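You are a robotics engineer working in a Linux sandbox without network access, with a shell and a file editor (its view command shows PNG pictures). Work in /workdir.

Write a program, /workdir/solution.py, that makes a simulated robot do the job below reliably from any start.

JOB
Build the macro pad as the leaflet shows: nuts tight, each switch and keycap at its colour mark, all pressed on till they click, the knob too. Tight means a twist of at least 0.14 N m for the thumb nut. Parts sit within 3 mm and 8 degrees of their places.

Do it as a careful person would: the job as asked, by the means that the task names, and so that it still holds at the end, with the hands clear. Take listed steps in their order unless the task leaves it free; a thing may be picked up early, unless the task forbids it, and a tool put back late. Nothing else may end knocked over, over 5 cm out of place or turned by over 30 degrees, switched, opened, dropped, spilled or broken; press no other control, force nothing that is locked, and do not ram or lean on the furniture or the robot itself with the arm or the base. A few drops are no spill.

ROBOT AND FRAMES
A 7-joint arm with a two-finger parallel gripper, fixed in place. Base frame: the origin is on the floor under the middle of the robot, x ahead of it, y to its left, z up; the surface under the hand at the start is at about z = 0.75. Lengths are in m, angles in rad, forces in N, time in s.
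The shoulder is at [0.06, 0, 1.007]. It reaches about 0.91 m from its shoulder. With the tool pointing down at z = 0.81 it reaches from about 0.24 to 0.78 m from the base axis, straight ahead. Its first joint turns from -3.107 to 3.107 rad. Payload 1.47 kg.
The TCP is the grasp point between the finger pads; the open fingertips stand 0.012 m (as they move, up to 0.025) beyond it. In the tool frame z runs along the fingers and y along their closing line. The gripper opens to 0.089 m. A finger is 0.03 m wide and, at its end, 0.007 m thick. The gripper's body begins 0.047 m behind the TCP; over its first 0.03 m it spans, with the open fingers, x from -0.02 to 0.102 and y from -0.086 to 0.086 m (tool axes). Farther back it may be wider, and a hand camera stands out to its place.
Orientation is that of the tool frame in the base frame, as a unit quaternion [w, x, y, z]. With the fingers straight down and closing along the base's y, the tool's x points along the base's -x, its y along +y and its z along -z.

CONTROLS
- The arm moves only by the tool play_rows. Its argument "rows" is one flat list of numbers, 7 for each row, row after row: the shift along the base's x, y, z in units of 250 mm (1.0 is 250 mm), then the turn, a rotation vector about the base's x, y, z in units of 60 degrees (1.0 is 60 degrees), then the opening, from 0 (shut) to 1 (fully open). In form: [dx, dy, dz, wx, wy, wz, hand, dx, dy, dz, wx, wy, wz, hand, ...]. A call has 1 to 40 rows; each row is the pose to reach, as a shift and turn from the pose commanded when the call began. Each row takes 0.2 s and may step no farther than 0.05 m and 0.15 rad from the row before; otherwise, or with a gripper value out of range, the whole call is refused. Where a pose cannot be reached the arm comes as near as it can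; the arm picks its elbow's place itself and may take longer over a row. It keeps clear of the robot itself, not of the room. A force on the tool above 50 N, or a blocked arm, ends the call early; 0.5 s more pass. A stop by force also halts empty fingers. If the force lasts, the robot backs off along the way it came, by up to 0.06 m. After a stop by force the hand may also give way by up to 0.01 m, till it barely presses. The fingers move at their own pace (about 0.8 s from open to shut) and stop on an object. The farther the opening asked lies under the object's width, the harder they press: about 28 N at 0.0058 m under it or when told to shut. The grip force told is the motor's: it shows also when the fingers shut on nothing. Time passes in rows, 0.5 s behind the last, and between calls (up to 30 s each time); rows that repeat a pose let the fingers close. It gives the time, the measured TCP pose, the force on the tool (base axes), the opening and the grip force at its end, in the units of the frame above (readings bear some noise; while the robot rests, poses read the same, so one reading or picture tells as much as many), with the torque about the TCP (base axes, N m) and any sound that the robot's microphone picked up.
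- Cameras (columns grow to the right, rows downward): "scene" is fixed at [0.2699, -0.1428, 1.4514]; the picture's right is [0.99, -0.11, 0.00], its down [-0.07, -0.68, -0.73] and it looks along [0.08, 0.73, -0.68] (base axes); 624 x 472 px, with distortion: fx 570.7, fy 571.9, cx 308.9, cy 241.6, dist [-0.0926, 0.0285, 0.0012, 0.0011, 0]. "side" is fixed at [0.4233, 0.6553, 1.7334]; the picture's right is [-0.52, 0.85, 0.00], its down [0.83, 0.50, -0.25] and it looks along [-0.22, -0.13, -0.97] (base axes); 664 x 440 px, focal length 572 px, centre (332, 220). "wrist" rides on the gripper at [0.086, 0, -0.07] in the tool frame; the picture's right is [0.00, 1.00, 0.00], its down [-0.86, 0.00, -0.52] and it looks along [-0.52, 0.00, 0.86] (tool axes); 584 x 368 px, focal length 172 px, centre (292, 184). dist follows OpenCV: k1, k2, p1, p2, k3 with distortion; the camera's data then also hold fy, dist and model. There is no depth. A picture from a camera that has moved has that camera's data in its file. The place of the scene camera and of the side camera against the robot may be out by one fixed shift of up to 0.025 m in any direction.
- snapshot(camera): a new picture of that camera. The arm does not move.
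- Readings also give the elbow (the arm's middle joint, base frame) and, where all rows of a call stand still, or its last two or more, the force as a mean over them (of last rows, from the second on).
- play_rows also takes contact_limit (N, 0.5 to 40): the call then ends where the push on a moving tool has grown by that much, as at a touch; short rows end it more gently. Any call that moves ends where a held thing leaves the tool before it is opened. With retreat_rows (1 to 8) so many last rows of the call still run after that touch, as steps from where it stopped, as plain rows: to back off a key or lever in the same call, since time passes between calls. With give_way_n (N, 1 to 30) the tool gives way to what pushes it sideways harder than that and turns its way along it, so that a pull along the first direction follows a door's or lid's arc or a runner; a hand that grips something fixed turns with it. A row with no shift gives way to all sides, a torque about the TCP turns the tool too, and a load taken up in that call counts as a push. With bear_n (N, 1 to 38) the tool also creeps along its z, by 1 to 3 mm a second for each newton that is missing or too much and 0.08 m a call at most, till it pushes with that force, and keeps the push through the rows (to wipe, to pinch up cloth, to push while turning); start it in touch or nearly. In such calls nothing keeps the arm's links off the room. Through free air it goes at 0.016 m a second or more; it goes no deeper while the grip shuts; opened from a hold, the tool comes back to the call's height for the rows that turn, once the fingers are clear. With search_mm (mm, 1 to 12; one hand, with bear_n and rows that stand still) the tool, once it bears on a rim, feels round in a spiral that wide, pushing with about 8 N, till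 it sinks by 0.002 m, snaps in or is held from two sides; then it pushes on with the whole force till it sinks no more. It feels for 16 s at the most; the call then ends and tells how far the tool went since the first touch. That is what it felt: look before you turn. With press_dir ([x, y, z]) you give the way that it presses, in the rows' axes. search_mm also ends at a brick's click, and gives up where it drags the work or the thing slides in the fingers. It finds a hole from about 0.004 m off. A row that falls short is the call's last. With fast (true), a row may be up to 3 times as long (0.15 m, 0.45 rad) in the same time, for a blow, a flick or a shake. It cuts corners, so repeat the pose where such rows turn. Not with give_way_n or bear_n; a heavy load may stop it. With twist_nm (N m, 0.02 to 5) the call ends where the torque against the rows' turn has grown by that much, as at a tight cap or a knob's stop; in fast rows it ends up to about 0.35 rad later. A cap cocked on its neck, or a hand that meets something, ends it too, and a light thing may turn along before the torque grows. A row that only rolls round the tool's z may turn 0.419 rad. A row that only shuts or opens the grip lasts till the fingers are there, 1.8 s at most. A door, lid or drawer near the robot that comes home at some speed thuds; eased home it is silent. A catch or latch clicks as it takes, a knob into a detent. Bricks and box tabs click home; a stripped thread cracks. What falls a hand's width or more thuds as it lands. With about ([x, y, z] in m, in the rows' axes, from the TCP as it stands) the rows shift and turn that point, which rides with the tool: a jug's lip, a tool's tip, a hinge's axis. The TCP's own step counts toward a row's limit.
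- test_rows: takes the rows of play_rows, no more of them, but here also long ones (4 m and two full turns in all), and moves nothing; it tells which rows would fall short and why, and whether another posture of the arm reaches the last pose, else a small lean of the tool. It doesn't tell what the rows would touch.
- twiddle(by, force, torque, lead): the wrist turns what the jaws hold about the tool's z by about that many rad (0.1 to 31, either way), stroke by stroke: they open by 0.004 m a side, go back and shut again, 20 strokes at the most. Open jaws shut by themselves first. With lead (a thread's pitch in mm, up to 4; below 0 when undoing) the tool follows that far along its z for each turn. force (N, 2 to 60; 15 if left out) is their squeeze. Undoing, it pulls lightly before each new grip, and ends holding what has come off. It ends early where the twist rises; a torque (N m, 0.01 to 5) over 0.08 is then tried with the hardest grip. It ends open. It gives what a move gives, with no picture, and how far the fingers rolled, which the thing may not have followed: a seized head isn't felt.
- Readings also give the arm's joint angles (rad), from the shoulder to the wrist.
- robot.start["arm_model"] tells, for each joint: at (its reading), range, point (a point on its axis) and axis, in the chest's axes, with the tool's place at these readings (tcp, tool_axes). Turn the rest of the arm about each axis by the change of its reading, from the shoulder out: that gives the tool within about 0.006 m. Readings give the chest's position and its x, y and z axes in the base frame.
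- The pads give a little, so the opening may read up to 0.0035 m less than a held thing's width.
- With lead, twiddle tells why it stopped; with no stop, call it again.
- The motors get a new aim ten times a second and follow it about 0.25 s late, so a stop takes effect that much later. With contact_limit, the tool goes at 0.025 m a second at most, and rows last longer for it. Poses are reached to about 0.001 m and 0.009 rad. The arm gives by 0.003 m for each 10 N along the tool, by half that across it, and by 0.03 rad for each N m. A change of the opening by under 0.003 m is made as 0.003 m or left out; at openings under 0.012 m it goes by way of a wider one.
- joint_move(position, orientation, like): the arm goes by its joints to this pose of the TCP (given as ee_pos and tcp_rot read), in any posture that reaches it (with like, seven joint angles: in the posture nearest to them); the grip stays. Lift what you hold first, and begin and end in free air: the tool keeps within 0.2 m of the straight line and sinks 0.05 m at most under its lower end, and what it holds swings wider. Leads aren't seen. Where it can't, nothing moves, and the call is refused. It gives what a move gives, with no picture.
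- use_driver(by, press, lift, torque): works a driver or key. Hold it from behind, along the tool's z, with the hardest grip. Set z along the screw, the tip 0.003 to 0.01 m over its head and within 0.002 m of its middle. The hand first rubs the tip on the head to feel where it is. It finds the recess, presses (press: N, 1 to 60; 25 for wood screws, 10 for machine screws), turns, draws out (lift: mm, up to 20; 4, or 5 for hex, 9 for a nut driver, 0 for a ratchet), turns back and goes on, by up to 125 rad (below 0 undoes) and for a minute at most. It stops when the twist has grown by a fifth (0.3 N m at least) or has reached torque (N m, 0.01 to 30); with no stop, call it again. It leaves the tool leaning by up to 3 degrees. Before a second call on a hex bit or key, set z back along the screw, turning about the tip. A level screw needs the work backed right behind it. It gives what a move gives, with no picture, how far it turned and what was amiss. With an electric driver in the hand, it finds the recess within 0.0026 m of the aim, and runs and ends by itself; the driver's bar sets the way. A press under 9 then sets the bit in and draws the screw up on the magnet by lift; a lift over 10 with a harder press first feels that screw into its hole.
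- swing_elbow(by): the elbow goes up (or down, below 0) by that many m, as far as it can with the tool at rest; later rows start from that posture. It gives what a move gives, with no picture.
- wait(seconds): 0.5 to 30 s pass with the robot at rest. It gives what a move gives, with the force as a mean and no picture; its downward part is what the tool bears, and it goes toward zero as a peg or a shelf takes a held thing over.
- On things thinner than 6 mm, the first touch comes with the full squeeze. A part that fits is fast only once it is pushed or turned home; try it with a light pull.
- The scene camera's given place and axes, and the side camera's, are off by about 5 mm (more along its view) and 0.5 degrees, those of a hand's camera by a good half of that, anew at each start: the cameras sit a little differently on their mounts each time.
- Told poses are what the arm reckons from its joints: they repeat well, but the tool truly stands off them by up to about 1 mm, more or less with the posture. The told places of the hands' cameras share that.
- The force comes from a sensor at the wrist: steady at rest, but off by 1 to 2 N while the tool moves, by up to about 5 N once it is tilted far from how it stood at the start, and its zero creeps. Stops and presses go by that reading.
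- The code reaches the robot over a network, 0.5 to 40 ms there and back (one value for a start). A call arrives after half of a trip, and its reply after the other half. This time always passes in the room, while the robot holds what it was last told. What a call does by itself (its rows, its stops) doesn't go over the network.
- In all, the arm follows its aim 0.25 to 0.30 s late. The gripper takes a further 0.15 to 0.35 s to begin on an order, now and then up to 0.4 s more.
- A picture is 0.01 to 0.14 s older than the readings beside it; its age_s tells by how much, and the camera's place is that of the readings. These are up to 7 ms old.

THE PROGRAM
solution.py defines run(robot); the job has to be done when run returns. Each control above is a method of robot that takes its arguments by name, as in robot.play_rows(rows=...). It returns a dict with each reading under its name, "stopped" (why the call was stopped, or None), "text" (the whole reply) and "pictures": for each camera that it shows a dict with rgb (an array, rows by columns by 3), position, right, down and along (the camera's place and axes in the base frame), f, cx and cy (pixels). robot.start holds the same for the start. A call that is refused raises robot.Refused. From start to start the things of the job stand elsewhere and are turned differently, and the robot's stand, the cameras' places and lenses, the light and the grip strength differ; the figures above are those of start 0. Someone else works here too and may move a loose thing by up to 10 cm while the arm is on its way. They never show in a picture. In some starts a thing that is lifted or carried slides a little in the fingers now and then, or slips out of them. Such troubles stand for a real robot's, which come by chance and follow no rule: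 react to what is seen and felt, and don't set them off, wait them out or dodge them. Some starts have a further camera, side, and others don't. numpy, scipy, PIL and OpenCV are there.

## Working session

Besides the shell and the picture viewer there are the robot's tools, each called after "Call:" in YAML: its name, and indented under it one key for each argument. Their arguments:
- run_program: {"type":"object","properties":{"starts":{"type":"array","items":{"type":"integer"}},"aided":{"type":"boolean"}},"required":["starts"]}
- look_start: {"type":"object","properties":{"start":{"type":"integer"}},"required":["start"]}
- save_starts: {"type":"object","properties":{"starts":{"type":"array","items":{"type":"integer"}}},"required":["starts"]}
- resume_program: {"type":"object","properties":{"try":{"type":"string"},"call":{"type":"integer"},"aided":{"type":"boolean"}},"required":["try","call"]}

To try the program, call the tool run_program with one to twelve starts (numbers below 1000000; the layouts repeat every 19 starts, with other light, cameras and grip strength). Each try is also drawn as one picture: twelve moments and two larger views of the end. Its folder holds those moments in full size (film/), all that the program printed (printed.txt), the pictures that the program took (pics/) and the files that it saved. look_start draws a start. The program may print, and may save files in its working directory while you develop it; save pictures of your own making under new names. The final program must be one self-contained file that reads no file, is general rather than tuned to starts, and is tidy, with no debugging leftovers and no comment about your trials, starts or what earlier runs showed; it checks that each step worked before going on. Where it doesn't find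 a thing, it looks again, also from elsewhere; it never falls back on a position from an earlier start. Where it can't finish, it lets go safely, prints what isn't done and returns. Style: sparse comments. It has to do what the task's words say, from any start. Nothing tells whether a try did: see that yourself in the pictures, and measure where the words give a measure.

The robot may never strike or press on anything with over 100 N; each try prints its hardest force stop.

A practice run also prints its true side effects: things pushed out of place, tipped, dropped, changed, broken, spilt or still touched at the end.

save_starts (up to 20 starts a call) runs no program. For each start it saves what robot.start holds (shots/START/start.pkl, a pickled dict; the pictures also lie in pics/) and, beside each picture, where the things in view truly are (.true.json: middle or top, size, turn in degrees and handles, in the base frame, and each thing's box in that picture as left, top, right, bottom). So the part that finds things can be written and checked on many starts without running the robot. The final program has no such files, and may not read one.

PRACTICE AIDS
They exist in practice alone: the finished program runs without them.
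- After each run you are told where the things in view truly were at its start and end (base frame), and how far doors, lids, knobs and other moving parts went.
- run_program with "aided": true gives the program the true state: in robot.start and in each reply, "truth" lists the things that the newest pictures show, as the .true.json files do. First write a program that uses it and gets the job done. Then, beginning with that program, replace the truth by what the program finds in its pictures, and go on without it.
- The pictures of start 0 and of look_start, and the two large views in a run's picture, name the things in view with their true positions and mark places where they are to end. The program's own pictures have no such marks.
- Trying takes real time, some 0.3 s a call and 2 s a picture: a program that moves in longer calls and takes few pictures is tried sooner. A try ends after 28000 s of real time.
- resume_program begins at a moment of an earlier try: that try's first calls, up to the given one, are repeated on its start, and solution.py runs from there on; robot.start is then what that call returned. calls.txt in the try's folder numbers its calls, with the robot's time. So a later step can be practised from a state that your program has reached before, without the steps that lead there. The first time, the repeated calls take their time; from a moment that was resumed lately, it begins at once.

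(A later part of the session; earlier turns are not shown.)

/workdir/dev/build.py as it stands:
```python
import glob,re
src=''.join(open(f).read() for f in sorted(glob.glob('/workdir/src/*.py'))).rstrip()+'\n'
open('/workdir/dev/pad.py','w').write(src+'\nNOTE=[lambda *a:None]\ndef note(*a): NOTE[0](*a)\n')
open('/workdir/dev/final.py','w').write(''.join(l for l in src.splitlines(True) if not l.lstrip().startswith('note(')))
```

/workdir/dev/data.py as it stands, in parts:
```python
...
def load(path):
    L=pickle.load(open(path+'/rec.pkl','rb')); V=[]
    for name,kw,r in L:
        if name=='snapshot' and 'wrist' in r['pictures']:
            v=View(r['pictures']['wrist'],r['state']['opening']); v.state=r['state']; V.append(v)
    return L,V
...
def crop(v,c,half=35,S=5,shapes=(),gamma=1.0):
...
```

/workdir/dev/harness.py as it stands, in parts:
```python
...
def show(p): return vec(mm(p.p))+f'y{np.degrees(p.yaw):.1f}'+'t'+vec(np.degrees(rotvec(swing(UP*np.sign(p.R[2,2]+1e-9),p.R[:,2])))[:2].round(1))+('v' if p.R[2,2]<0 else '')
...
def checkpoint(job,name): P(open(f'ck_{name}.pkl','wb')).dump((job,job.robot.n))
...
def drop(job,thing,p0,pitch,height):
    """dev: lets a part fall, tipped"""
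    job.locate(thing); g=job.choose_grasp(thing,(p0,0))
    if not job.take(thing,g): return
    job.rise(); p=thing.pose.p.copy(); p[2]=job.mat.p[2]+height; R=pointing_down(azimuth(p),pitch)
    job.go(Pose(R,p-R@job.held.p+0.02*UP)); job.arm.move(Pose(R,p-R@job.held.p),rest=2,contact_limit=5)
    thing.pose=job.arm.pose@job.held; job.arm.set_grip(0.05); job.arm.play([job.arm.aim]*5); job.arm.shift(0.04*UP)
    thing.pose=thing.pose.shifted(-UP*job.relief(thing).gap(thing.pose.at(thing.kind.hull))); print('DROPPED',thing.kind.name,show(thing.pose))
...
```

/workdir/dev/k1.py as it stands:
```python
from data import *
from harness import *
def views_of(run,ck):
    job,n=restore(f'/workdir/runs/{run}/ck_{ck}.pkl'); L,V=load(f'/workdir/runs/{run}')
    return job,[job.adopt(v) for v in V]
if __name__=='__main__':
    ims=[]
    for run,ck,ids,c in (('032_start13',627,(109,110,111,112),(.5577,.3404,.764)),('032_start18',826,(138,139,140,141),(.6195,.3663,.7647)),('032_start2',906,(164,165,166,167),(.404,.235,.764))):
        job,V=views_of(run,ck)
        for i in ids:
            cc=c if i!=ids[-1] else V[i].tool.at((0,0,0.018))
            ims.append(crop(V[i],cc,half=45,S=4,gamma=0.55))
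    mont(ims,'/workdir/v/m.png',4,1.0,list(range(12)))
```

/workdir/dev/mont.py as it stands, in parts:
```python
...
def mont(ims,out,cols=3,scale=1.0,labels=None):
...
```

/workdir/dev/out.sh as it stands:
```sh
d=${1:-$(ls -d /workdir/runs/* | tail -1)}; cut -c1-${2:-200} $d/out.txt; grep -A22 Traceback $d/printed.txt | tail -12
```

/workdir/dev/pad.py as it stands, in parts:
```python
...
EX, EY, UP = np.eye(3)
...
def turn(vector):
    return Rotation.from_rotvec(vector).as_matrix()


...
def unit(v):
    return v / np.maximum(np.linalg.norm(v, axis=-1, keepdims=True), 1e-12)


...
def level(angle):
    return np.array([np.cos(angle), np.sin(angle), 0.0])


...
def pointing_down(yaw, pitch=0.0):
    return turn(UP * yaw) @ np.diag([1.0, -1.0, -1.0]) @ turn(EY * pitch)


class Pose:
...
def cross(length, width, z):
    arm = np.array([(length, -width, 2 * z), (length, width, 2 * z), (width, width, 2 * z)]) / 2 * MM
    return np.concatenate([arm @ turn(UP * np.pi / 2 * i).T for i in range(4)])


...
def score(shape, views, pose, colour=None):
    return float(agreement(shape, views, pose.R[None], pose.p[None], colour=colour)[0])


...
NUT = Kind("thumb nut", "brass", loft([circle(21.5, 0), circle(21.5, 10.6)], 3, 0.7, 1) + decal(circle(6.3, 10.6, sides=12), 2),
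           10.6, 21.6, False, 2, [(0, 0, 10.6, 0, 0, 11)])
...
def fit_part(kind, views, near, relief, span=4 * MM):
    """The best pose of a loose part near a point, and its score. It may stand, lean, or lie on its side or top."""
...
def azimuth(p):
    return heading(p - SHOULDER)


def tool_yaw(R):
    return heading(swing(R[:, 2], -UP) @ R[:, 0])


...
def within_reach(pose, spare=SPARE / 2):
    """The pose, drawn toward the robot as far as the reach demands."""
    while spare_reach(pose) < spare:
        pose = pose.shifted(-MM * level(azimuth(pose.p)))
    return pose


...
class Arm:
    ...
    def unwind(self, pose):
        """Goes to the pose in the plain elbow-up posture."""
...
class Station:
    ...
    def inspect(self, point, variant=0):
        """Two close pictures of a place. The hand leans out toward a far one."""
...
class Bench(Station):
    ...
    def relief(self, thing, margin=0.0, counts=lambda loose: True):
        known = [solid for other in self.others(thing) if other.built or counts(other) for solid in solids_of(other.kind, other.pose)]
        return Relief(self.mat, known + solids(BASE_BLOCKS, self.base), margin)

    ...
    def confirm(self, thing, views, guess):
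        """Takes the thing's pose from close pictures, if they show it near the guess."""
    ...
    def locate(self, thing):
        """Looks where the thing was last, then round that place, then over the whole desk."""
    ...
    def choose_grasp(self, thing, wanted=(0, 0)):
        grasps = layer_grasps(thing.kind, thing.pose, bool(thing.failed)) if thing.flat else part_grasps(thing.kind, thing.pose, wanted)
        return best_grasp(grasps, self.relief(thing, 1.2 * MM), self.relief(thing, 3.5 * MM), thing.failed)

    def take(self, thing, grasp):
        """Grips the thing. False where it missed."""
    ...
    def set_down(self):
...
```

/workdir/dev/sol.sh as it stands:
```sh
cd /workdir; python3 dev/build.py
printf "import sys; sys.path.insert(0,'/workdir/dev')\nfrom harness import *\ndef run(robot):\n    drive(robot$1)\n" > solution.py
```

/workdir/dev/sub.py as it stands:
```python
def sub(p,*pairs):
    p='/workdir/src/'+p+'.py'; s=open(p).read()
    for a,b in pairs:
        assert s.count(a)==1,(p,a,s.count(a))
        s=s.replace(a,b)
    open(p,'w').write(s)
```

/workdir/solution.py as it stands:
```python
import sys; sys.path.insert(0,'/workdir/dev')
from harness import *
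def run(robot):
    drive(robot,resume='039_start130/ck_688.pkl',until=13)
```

```bash
cd /workdir/dev; python3 - <<'E'
import pickle
for run,base,ns in (('040_start130',688,list(range(704,723))+list(range(806,817))),('039_start130',634,range(660,672))):
    L=pickle.load(open(f'/workdir/runs/{run}/rec.pkl','rb'))
    for n in ns:
        name,kw,r=L[n-base]
        if name!='snapshot': print(n,name,r['ee_pos'],r['joint angles'],[l[60:200] for l in r['text'].split('\n') if 'reach' in l])
print(L[0][2]['arm_model'] if 'arm_model' in L[0][2] else '')
E
cat > y1.py <<'E'
from k1 import *
job,V=views_of('040_start130',710)
th=job.things[12]; ims=[]
for ids in ((6,7),(10,11),(22,23),(40,41)):
    vs=[V[i] for i in ids]; m,p=fit_part(KNOB,vs,np.array((.4335,.3155,.766)),job.relief(th,-0.002)); print(m,show(p),score(KNOB.shape,vs,p))
    ims+=[crop(v,(.4335,.3155,.766),half=32,S=5,gamma=0.8,shapes=[(KNOB.shape,p)]) for v in vs]
mont(ims,'/workdir/v/m.png',4,0.9,list(range(8)))
E
python3 y1.py
```

```text
705 play_rows [0.4289, 0.3117, 0.831] [1.712, 1.065, -1.079, 2.695, -0.202, -1.325, 0.944] []
706 play_rows [0.43, 0.3119, 0.7947] [1.646, 1.162, -0.955, 2.639, -0.094, -1.368, 0.939] []
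707 play_rows [0.4295, 0.3125, 0.7858] [1.644, 1.197, -0.935, 2.623, -0.068, -1.375, 0.955] []
708 play_rows [0.4301, 0.3116, 0.786] [1.641, 1.197, -0.935, 2.623, -0.07, -1.379, 0.955] []
709 play_rows [0.4155, 0.3003, 0.7954] [1.665, 1.166, -0.946, 2.693, -0.073, -1.412, 0.941] []
710 play_rows [0.4164, 0.3, 0.8284] [1.721, 1.066, -1.061, 2.745, -0.178, -1.367, 0.932] []
711 play_rows [0.4016, 0.2855, 0.935] [2.108, 0.749, -1.658, 2.894, -0.572, -1.121, 0.899] []
712 joint_move [0.4011, 0.2853, 0.9354] [0.794, -0.019, -0.099, 2.962, -0.003, -0.899, -0.007] []
713 play_rows [0.4021, 0.2861, 0.9353] [0.791, -0.012, -0.105, 2.958, -0.019, -0.904, 0.007] []
714 play_rows [0.4114, 0.2545, 0.8287] [0.963, 0.576, -0.487, 1.735, -2.805, -0.908, 1.878] []
716 play_rows [0.369, 0.3015, 0.8281] [1.635, 1.482, -1.682, 1.883, -1.688, -1.649, 3.063] []
718 play_rows [0.3692, 0.2996, 0.8637] [1.635, 1.393, -1.712, 1.868, -1.772, -1.651, 3.06] [': joint 6, 7 at its end (1 is at the shoulder); short by 0.018 m and 0.017 rad)']
719 joint_move [0.3687, 0.3034, 0.9352] [0.75, -0.086, 0.026, 2.232, 0.002, 0.995, 0.969] []
720 play_rows [0.3686, 0.3034, 0.9352] [0.75, -0.086, 0.024, 2.232, 0.002, 0.995, 0.962] []
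721 play_rows [0.3288, 0.3861, 0.8292] [0.838, 0.206, 0.126, 2.222, -0.037, 0.714, 0.995] []
806 play_rows [0.4309, 0.3116, 0.7819] [0.459, 0.805, 0.234, 2.62, 0.005, -1.361, -0.188] []
807 play_rows [0.4167, 0.3, 0.7913] [0.454, 0.77, 0.237, 2.69, 0.005, -1.396, -0.183] []
808 play_rows [0.4165, 0.3, 0.829] [0.436, 0.593, 0.265, 2.766, 0.028, -1.299, -0.161] []
809 play_rows [0.4563, 0.27, 0.8289] [0.871, 0.731, -0.452, 1.475, -2.793, -1.019, 1.88] []
811 play_rows [0.3994, 0.3346, 0.8281] [1.52, 1.478, -1.66, 1.628, -1.667, -1.653, 3.063] ['14: joint 6, 7 at its end (1 is at the shoulder); short by 0.01 m and 0.175 rad)']
813 play_rows [0.3756, 0.3107, 0.9361] [1.595, 1.183, -1.703, 1.674, -1.963, -1.651, 3.06] []
814 joint_move [0.3752, 0.3118, 0.9358] [0.592, -0.056, 0.187, 2.196, 0.009, 0.997, 0.81] []
815 play_rows [0.3762, 0.3106, 0.9348] [0.588, -0.058, 0.183, 2.203, 0.019, 0.99, 0.798] []
816 play_rows [0.4355, 0.3156, 0.8287] [0.476, 0.269, 0.23, 2.138, -0.093, 0.745, -0.805] []
660 play_rows [0.1583, 0.4077, 0.7842] [0.651, 0.997, 0.618, 2.791, -0.019, -1.562, -0.59] []
661 play_rows [0.1541, 0.3908, 0.7934] [0.641, 0.976, 0.621, 2.854, -0.019, -1.604, -0.586] []
662 play_rows [0.1545, 0.3903, 0.8285] [0.583, 0.803, 0.724, 2.934, 0.061, -1.518, -0.534] []
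663 play_rows [0.179, 0.3558, 0.8286] [1.389, 0.367, -0.173, 1.991, -3.058, -0.787, 2.072] []
665 play_rows [0.1196, 0.37, 0.8289] [2.393, 0.892, -1.415, 2.108, -2.122, -1.129, 3.056] ["14: the arm would meet the robot's body; short by 0.004 m and 0.105 rad)"]
667 play_rows [0.1197, 0.3698, 0.8289] [2.391, 0.89, -1.414, 2.108, -2.124, -1.129, 3.056] [": the arm would meet the robot's body; short by 0.027 m and 0.0 rad)"]
668 joint_move [0.1197, 0.3699, 0.9355] [1.377, -0.286, 0.033, 2.431, 0.01, 0.99, 0.85] []
669 play_rows [0.1198, 0.3701, 0.9356] [1.377, -0.284, 0.033, 2.429, 0.01, 0.991, 0.85] []
670 play_rows [0.1599, 0.4133, 0.8283] [1.361, 0.08, -0.026, 2.388, -0.005, 0.677, 0.005] []
671 play_rows [0.1596, 0.4134, 0.8067] [1.354, 0.129, -0.021, 2.407, 0.003, 0.604, -0.002] []
{'at': [1.3467, 0.09948, 0.00628, 1.81881, -0.00087, 1.22295, -1.78914], 'range': [[-3.05433, 3.05433], [-2.02458, 2.05949], [-3.05433, 3.05433], [-0.05236, 3.15905], [-3.05433, 3.05433], [-1.65806, 3.10669], [-3.05433, 3.05433]], 'point': [[0.06, 0.0, 0.0], [0.06, 0.0, 0.0], [0.0665, 0.0284, 0.2916], [0.0778, 0.0794, 0.2863], [0.1531, 0.4196, 0.2426], [0.1531, 0.4196, 0.2426], [0.1695, 0.4938, 0.1456]], 'axis': [[0.0, 0.0, 1.0], [-0.975, 0.2223, 0.0], [0.0221, 0.0968, 0.9951], [-0.9764, 0.2162, 0.0006], [0.2031, 0.9181, -0.3405], [-0.9764, 0.2159, -0.0001], [0.0002, 0.0003, -1.0]], 'slides': [False, False, False, False, False, False, False], 'tcp': [0.1695, 0.4938, -0.0042], 'tool_axes': [[-1.0, -0.0008, -0.0002], [-0.0008, 1.0, 0.0003], [0.0002, 0.0003, -1.0]]}
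0.3709110239567337 [433.3 315.8 765.5]y-58.5t[46.9 -73.8] 0.4309110239567337
0.39998654541734163 [435.1 316.7 766.1]y116.6t[-47.3 69.1] 0.45998654541734163
0.3543145792694032 [429 319 766.9]y-61.6t[43.2 -63] 0.4143145792694032
0.3768668019892419 [430.7 320.1 768.9]y-59.6t[45.4 -75.2] 0.4368668019892419
```

View /workdir/v/m.png

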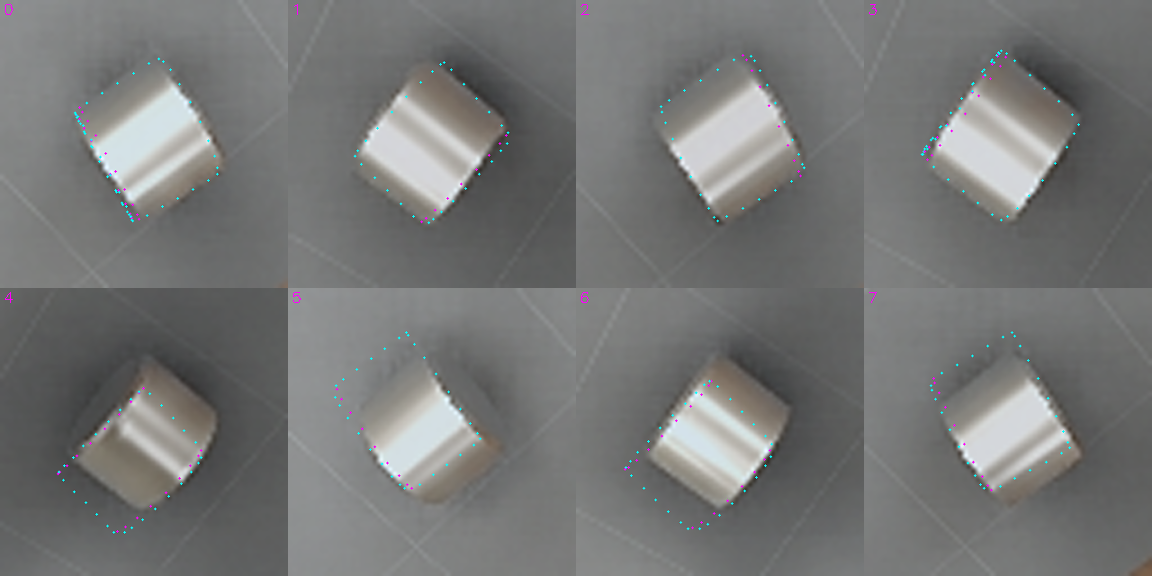

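```bash
cd /workdir; python3 - <<'E'
import sys; sys.path.insert(0,'dev')
from sub import sub
sub('g_eyes',
('''        """Near the robot the upper arm twists away by itself, which later runs the first joint onto its stop."""
        arm = self.arm
        if abs(arm.joints[2]) > 1.0:
''','''        """Near the robot the upper arm twists away, and a steep lean flips the wrist. Both later run a joint onto its stop."""
        arm = self.arm
        if abs(arm.joints[2]) > 1.0 or (arm.joints[5] < 0 and not arm.holding):
'''),
('''            arm.unwind(clear)
''','''            arm.unwind(clear if arm.holding else within_reach(Pose(pointing_down(tool_yaw(clear.R)), clear.p), 0.03))
'''))
sub('h_bench',
("    def confirm(self, thing, views, guess):","    def confirm(self, thing, views, guess, lenient=False):"),
("            if merit < 0.45 or self.occupied","            if merit < (0.34 if lenient and kind is KNOB else 0.45) or self.occupied"),
("            if self.confirm(thing, views, thing.pose):","            if self.confirm(thing, views, thing.pose, thing.pose.tilt > TOPPLED and not thing.failed):"),
('''        for variant, sweep in enumerate((None, (0.135, -0.02), (0.1, -0.1), (0.1, 0.07)), thing.tries):''',
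 '''        for turn_, sweep in enumerate((None, (0.135, -0.02), (0.1, -0.1), (0.1, 0.07), (0.12, -0.04))):'''.replace('turn_','look')),
("self.inspect(guess.p, variant), guess):","self.inspect(guess.p, thing.tries + look), guess, look == 4):"),
('''if they show it near the guess."""''','''if they show it near the guess. A knob on its side shows but faintly."""'''),
)
E
bash dev/sol.sh ",resume='039_start130/ck_688.pkl',until=13"
```

```text
(no output)
```

Call:
resume_program:
  try: "039_start130"
  call: 688

```text
start 130: the program ran to its end; ended at 1255 s after 70 calls; force stops 0; side effects: macro cap yellow on the floor; picture: runs/041_start130/film.png
truly, at the start (base frame, m): circuit board middle [0.111, 0.779, 0.771], turned 104.0 degrees; spacer frame middle [0.013, 0.578, 0.766], turned -45.0 degrees; switch plate middle [0.078, 0.63, 0.765], turned 140.0 degrees; thumb nut middle [0.5, 0.411, 0.76], turned 41.0 degrees; thumb nut middle [0.479, 0.355, 0.761], turned -45.0 degrees; red key switch middle [0.301, 0.407, 0.764], turned -45.0 degrees; orange key switch middle [0.177, 0.524, 0.764], turned -20.0 degrees; yellow key switch middle [0.412, 0.377, 0.764], turned 178.0 degrees; green key switch middle [0.203, 0.456, 0.764], turned 170.0 degrees; blue key switch middle [0.336, 0.371, 0.764], turned -45.0 degrees; purple key switch middle [0.265, 0.442, 0.764], turned -45.0 degrees; red keycap middle [0.146, 0.421, 0.761], turned 52.0 degrees; orange keycap middle [0.275, 0.286, 0.761], turned 143.0 degrees; yellow keycap middle [0.162, 0.371, 0.761], turned 76.0 degrees; green keycap middle [0.319, 0.302, 0.761], turned 28.0 degrees; blue keycap middle [0.103, 0.436, 0.761], turned 47.0 degrees
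truly, at the end (base frame, m): circuit board middle [0.318, 0.518, 0.779], turned -46.0 degrees; spacer frame middle [0.319, 0.517, 0.774], turned -46.0 degrees; switch plate middle [0.318, 0.518, 0.776], turned -46.0 degrees; thumb nut middle [0.253, 0.595, 0.783], turned 95.0 degrees; thumb nut middle [0.395, 0.451, 0.783], turned 10.0 degrees; orange key switch middle [0.283, 0.553, 0.78], turned 134.0 degrees; yellow key switch middle [0.299, 0.537, 0.78], turned -46.0 degrees; green key switch middle [0.315, 0.521, 0.78], turned -46.0 degrees; blue key switch middle [0.33, 0.505, 0.78], turned -46.0 degrees; purple key switch middle [0.346, 0.489, 0.78], turned -136.0 degrees; red keycap middle [0.268, 0.569, 0.79], turned 135.0 degrees; yellow keycap middle [0.155, 0.319, 0.005], turned -128.0 degrees; green keycap middle [0.319, 0.302, 0.761], turned 28.0 degrees; blue keycap middle [0.103, 0.437, 0.761], turned 47.0 degrees; purple keycap middle [0.203, 0.325, 0.761], turned 106.0 degrees; volume knob middle [0.368, 0.466, 0.788], turned -51.0 degrees
```

```bash
cd /workdir; bash dev/out.sh runs/041_start130 130 | grep -v "touched\| pad " | cut -c1-125
```

```text
-- knob call 688 0s
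692/2 confirm knob 0.15 [472.5 304.4 763.6]y59.4t[47.3 60.3] 0.27
692/2 search knob [458.9 288.9 763.3]y0.0t[0 0]
696/4 confirm knob 0.65 [459.1 289.4 764.7]y0.0t[0 0] 0.34
696/4 grasp False 8.24 0.71 22.0m 32.0m [8 0 -17.8]y0.0t[0 0]
699/5 hover 0.51 [1.2 -0.1 0]y0.0t[0 0]
701/5 gripped 21.5m 24.80 [0 0.8 1.2] -0.2m
704/6 in hand 0.59 [-0.1 -0.1 -0.2]y0.0t[-0 0]
704/6 set down [429.2 311.4 782.3]y40.2t[40.6 -48.2]v
-- knob call 710 27s
710/6 twisted [1.7 1.1 -1.1 2.7 -0.2 -1.4 0.9]
713/6 untwisted [0.8 -0 -0.1 2.2 -0 1 -0]
717/8 confirm knob 0.37 [433.7 316.3 766.4]y-58.0t[-45.3 74.3]v 0.0m
717/8 grasp False 8.24 0.88 21.9m 31.9m [-2.8 -13.8 8.7]y78.4t[85.2 -17.5]v
720/9 hover 0.36 [-0.2 0.1 0.2]y0.0t[-0 -0]
723/9 gripped 21.5m 25.10 [-0.2 0.7 1] 0.2m
726/10 in hand 0.47 [0.9 -0.1 1]y-0.0t[-0 -0]
726/10 set down [430.1 312.2 780.6]y40.2t[40.6 -48.2]v
-- knob call 732 55s
732/10 twisted [1.3 0.7 -0.6 2.8 -0.1 -1.3 0.4]
735/10 untwisted [0.9 -0 -0.2 2.2 -0 1 0]
739/12 confirm knob 0.61 [432.7 314.6 761.4]y0.0t[0 0] -5.0m
739/12 grasp True 0.0m 0.63 22.0m 32.0m [0 0 22.3]y90.0t[0 0]v
742/13 hover 0.61 [0 -0.2 0]y0.0t[0 0]
744/13 gripped 22.0m 25.40 [0.1 0.6 0.8] -0.1m
749/14 in hand 0.53 [-0.5 0 -0.5]y0.0t[0 0]
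755/14 search -1.7m [-0.6 0 -12.2]mm True stopped in row 10: it sank and bears again, or is held from two sides;
757/14 BUILT knob
ALL DONE
end 758 89s
```

```bash
cd /workdir; cat >> dev/harness.py <<'E'
def invert(*ids):
    def hook(job):
        for i in ids:
            t=job.things[i]; drop(job,t,-0.3,1.25,0.0175); job.locate(t); print('LYING',show(t.pose))
            true=t.pose
            if t.kind is NUT and true.R[:,2]@level(azimuth(true.p))>0: true=Pose(true.R@turn(EX*np.pi),true.p)
            n=min(true.R.T[:2],key=lambda a:abs(a[2])) if t.kind.square else unit(np.cross(true.R[:,2],UP))
            t.pose=Pose(turn(n*np.pi)@true.R,true.p)
            if job.take(t,job.choose_grasp(t)): job.measure_load=lambda v:True; job.set_down(); del job.measure_load
            print('INVERTED',t.kind.name)
        checkpoint(job,job.robot.n); print('CK',job.robot.n)
    return hook
E
bash dev/sol.sh ",resume='035_start130/ck_237.pkl',hook=invert(4,5),until=6"
```

```text
(no output)
```

Call:
resume_program:
  try: "035_start130"
  call: 237

```text
start 130: the program ran to its end; ended at 2302 s after 1239 calls; force stops 0; side effects: none; picture: runs/042_start130/film.png
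truly, at the start (base frame, m): circuit board middle [0.111, 0.779, 0.771], turned 104.0 degrees; spacer frame middle [0.013, 0.578, 0.766], turned -45.0 degrees; switch plate middle [0.078, 0.63, 0.765], turned 140.0 degrees; thumb nut middle [0.5, 0.411, 0.76], turned 41.0 degrees; thumb nut middle [0.479, 0.355, 0.761], turned -45.0 degrees; red key switch middle [0.301, 0.407, 0.764], turned -45.0 degrees; orange key switch middle [0.177, 0.524, 0.764], turned -20.0 degrees; yellow key switch middle [0.412, 0.377, 0.764], turned 178.0 degrees; green key switch middle [0.203, 0.456, 0.764], turned 170.0 degrees; blue key switch middle [0.336, 0.371, 0.764], turned -45.0 degrees; purple key switch middle [0.265, 0.442, 0.764], turned -45.0 degrees; red keycap middle [0.146, 0.421, 0.761], turned 52.0 degrees; orange keycap middle [0.275, 0.286, 0.761], turned 143.0 degrees; yellow keycap middle [0.162, 0.371, 0.761], turned 76.0 degrees; green keycap middle [0.319, 0.302, 0.761], turned 28.0 degrees; blue keycap middle [0.103, 0.436, 0.761], turned 47.0 degrees
truly, at the end (base frame, m): circuit board middle [0.317, 0.517, 0.779], turned -45.0 degrees; spacer frame middle [0.318, 0.516, 0.774], turned -45.0 degrees; switch plate middle [0.317, 0.517, 0.777], turned -45.0 degrees; thumb nut middle [0.227, 0.518, 0.761], turned -172.0 degrees; thumb nut middle [0.396, 0.451, 0.783], turned 12.0 degrees; red key switch middle [0.309, 0.42, 0.764], turned -120.0 degrees; orange key switch middle [0.179, 0.525, 0.764], turned -20.0 degrees; yellow key switch middle [0.412, 0.377, 0.764], turned 178.0 degrees; green key switch middle [0.205, 0.458, 0.764], turned 170.0 degrees; blue key switch middle [0.337, 0.372, 0.764], turned -45.0 degrees; purple key switch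 middle [0.266, 0.443, 0.764], turned -45.0 degrees; red keycap middle [0.147, 0.423, 0.761], turned 52.0 degrees; orange keycap middle [0.276, 0.288, 0.761], turned 143.0 degrees; yellow keycap middle [0.163, 0.373, 0.761], turned 76.0 degrees; green keycap middle [0.32, 0.304, 0.761], turned 28.0 degrees; blue keycap middle [0.104, 0.438, 0.761], turned 47.0 degrees
```

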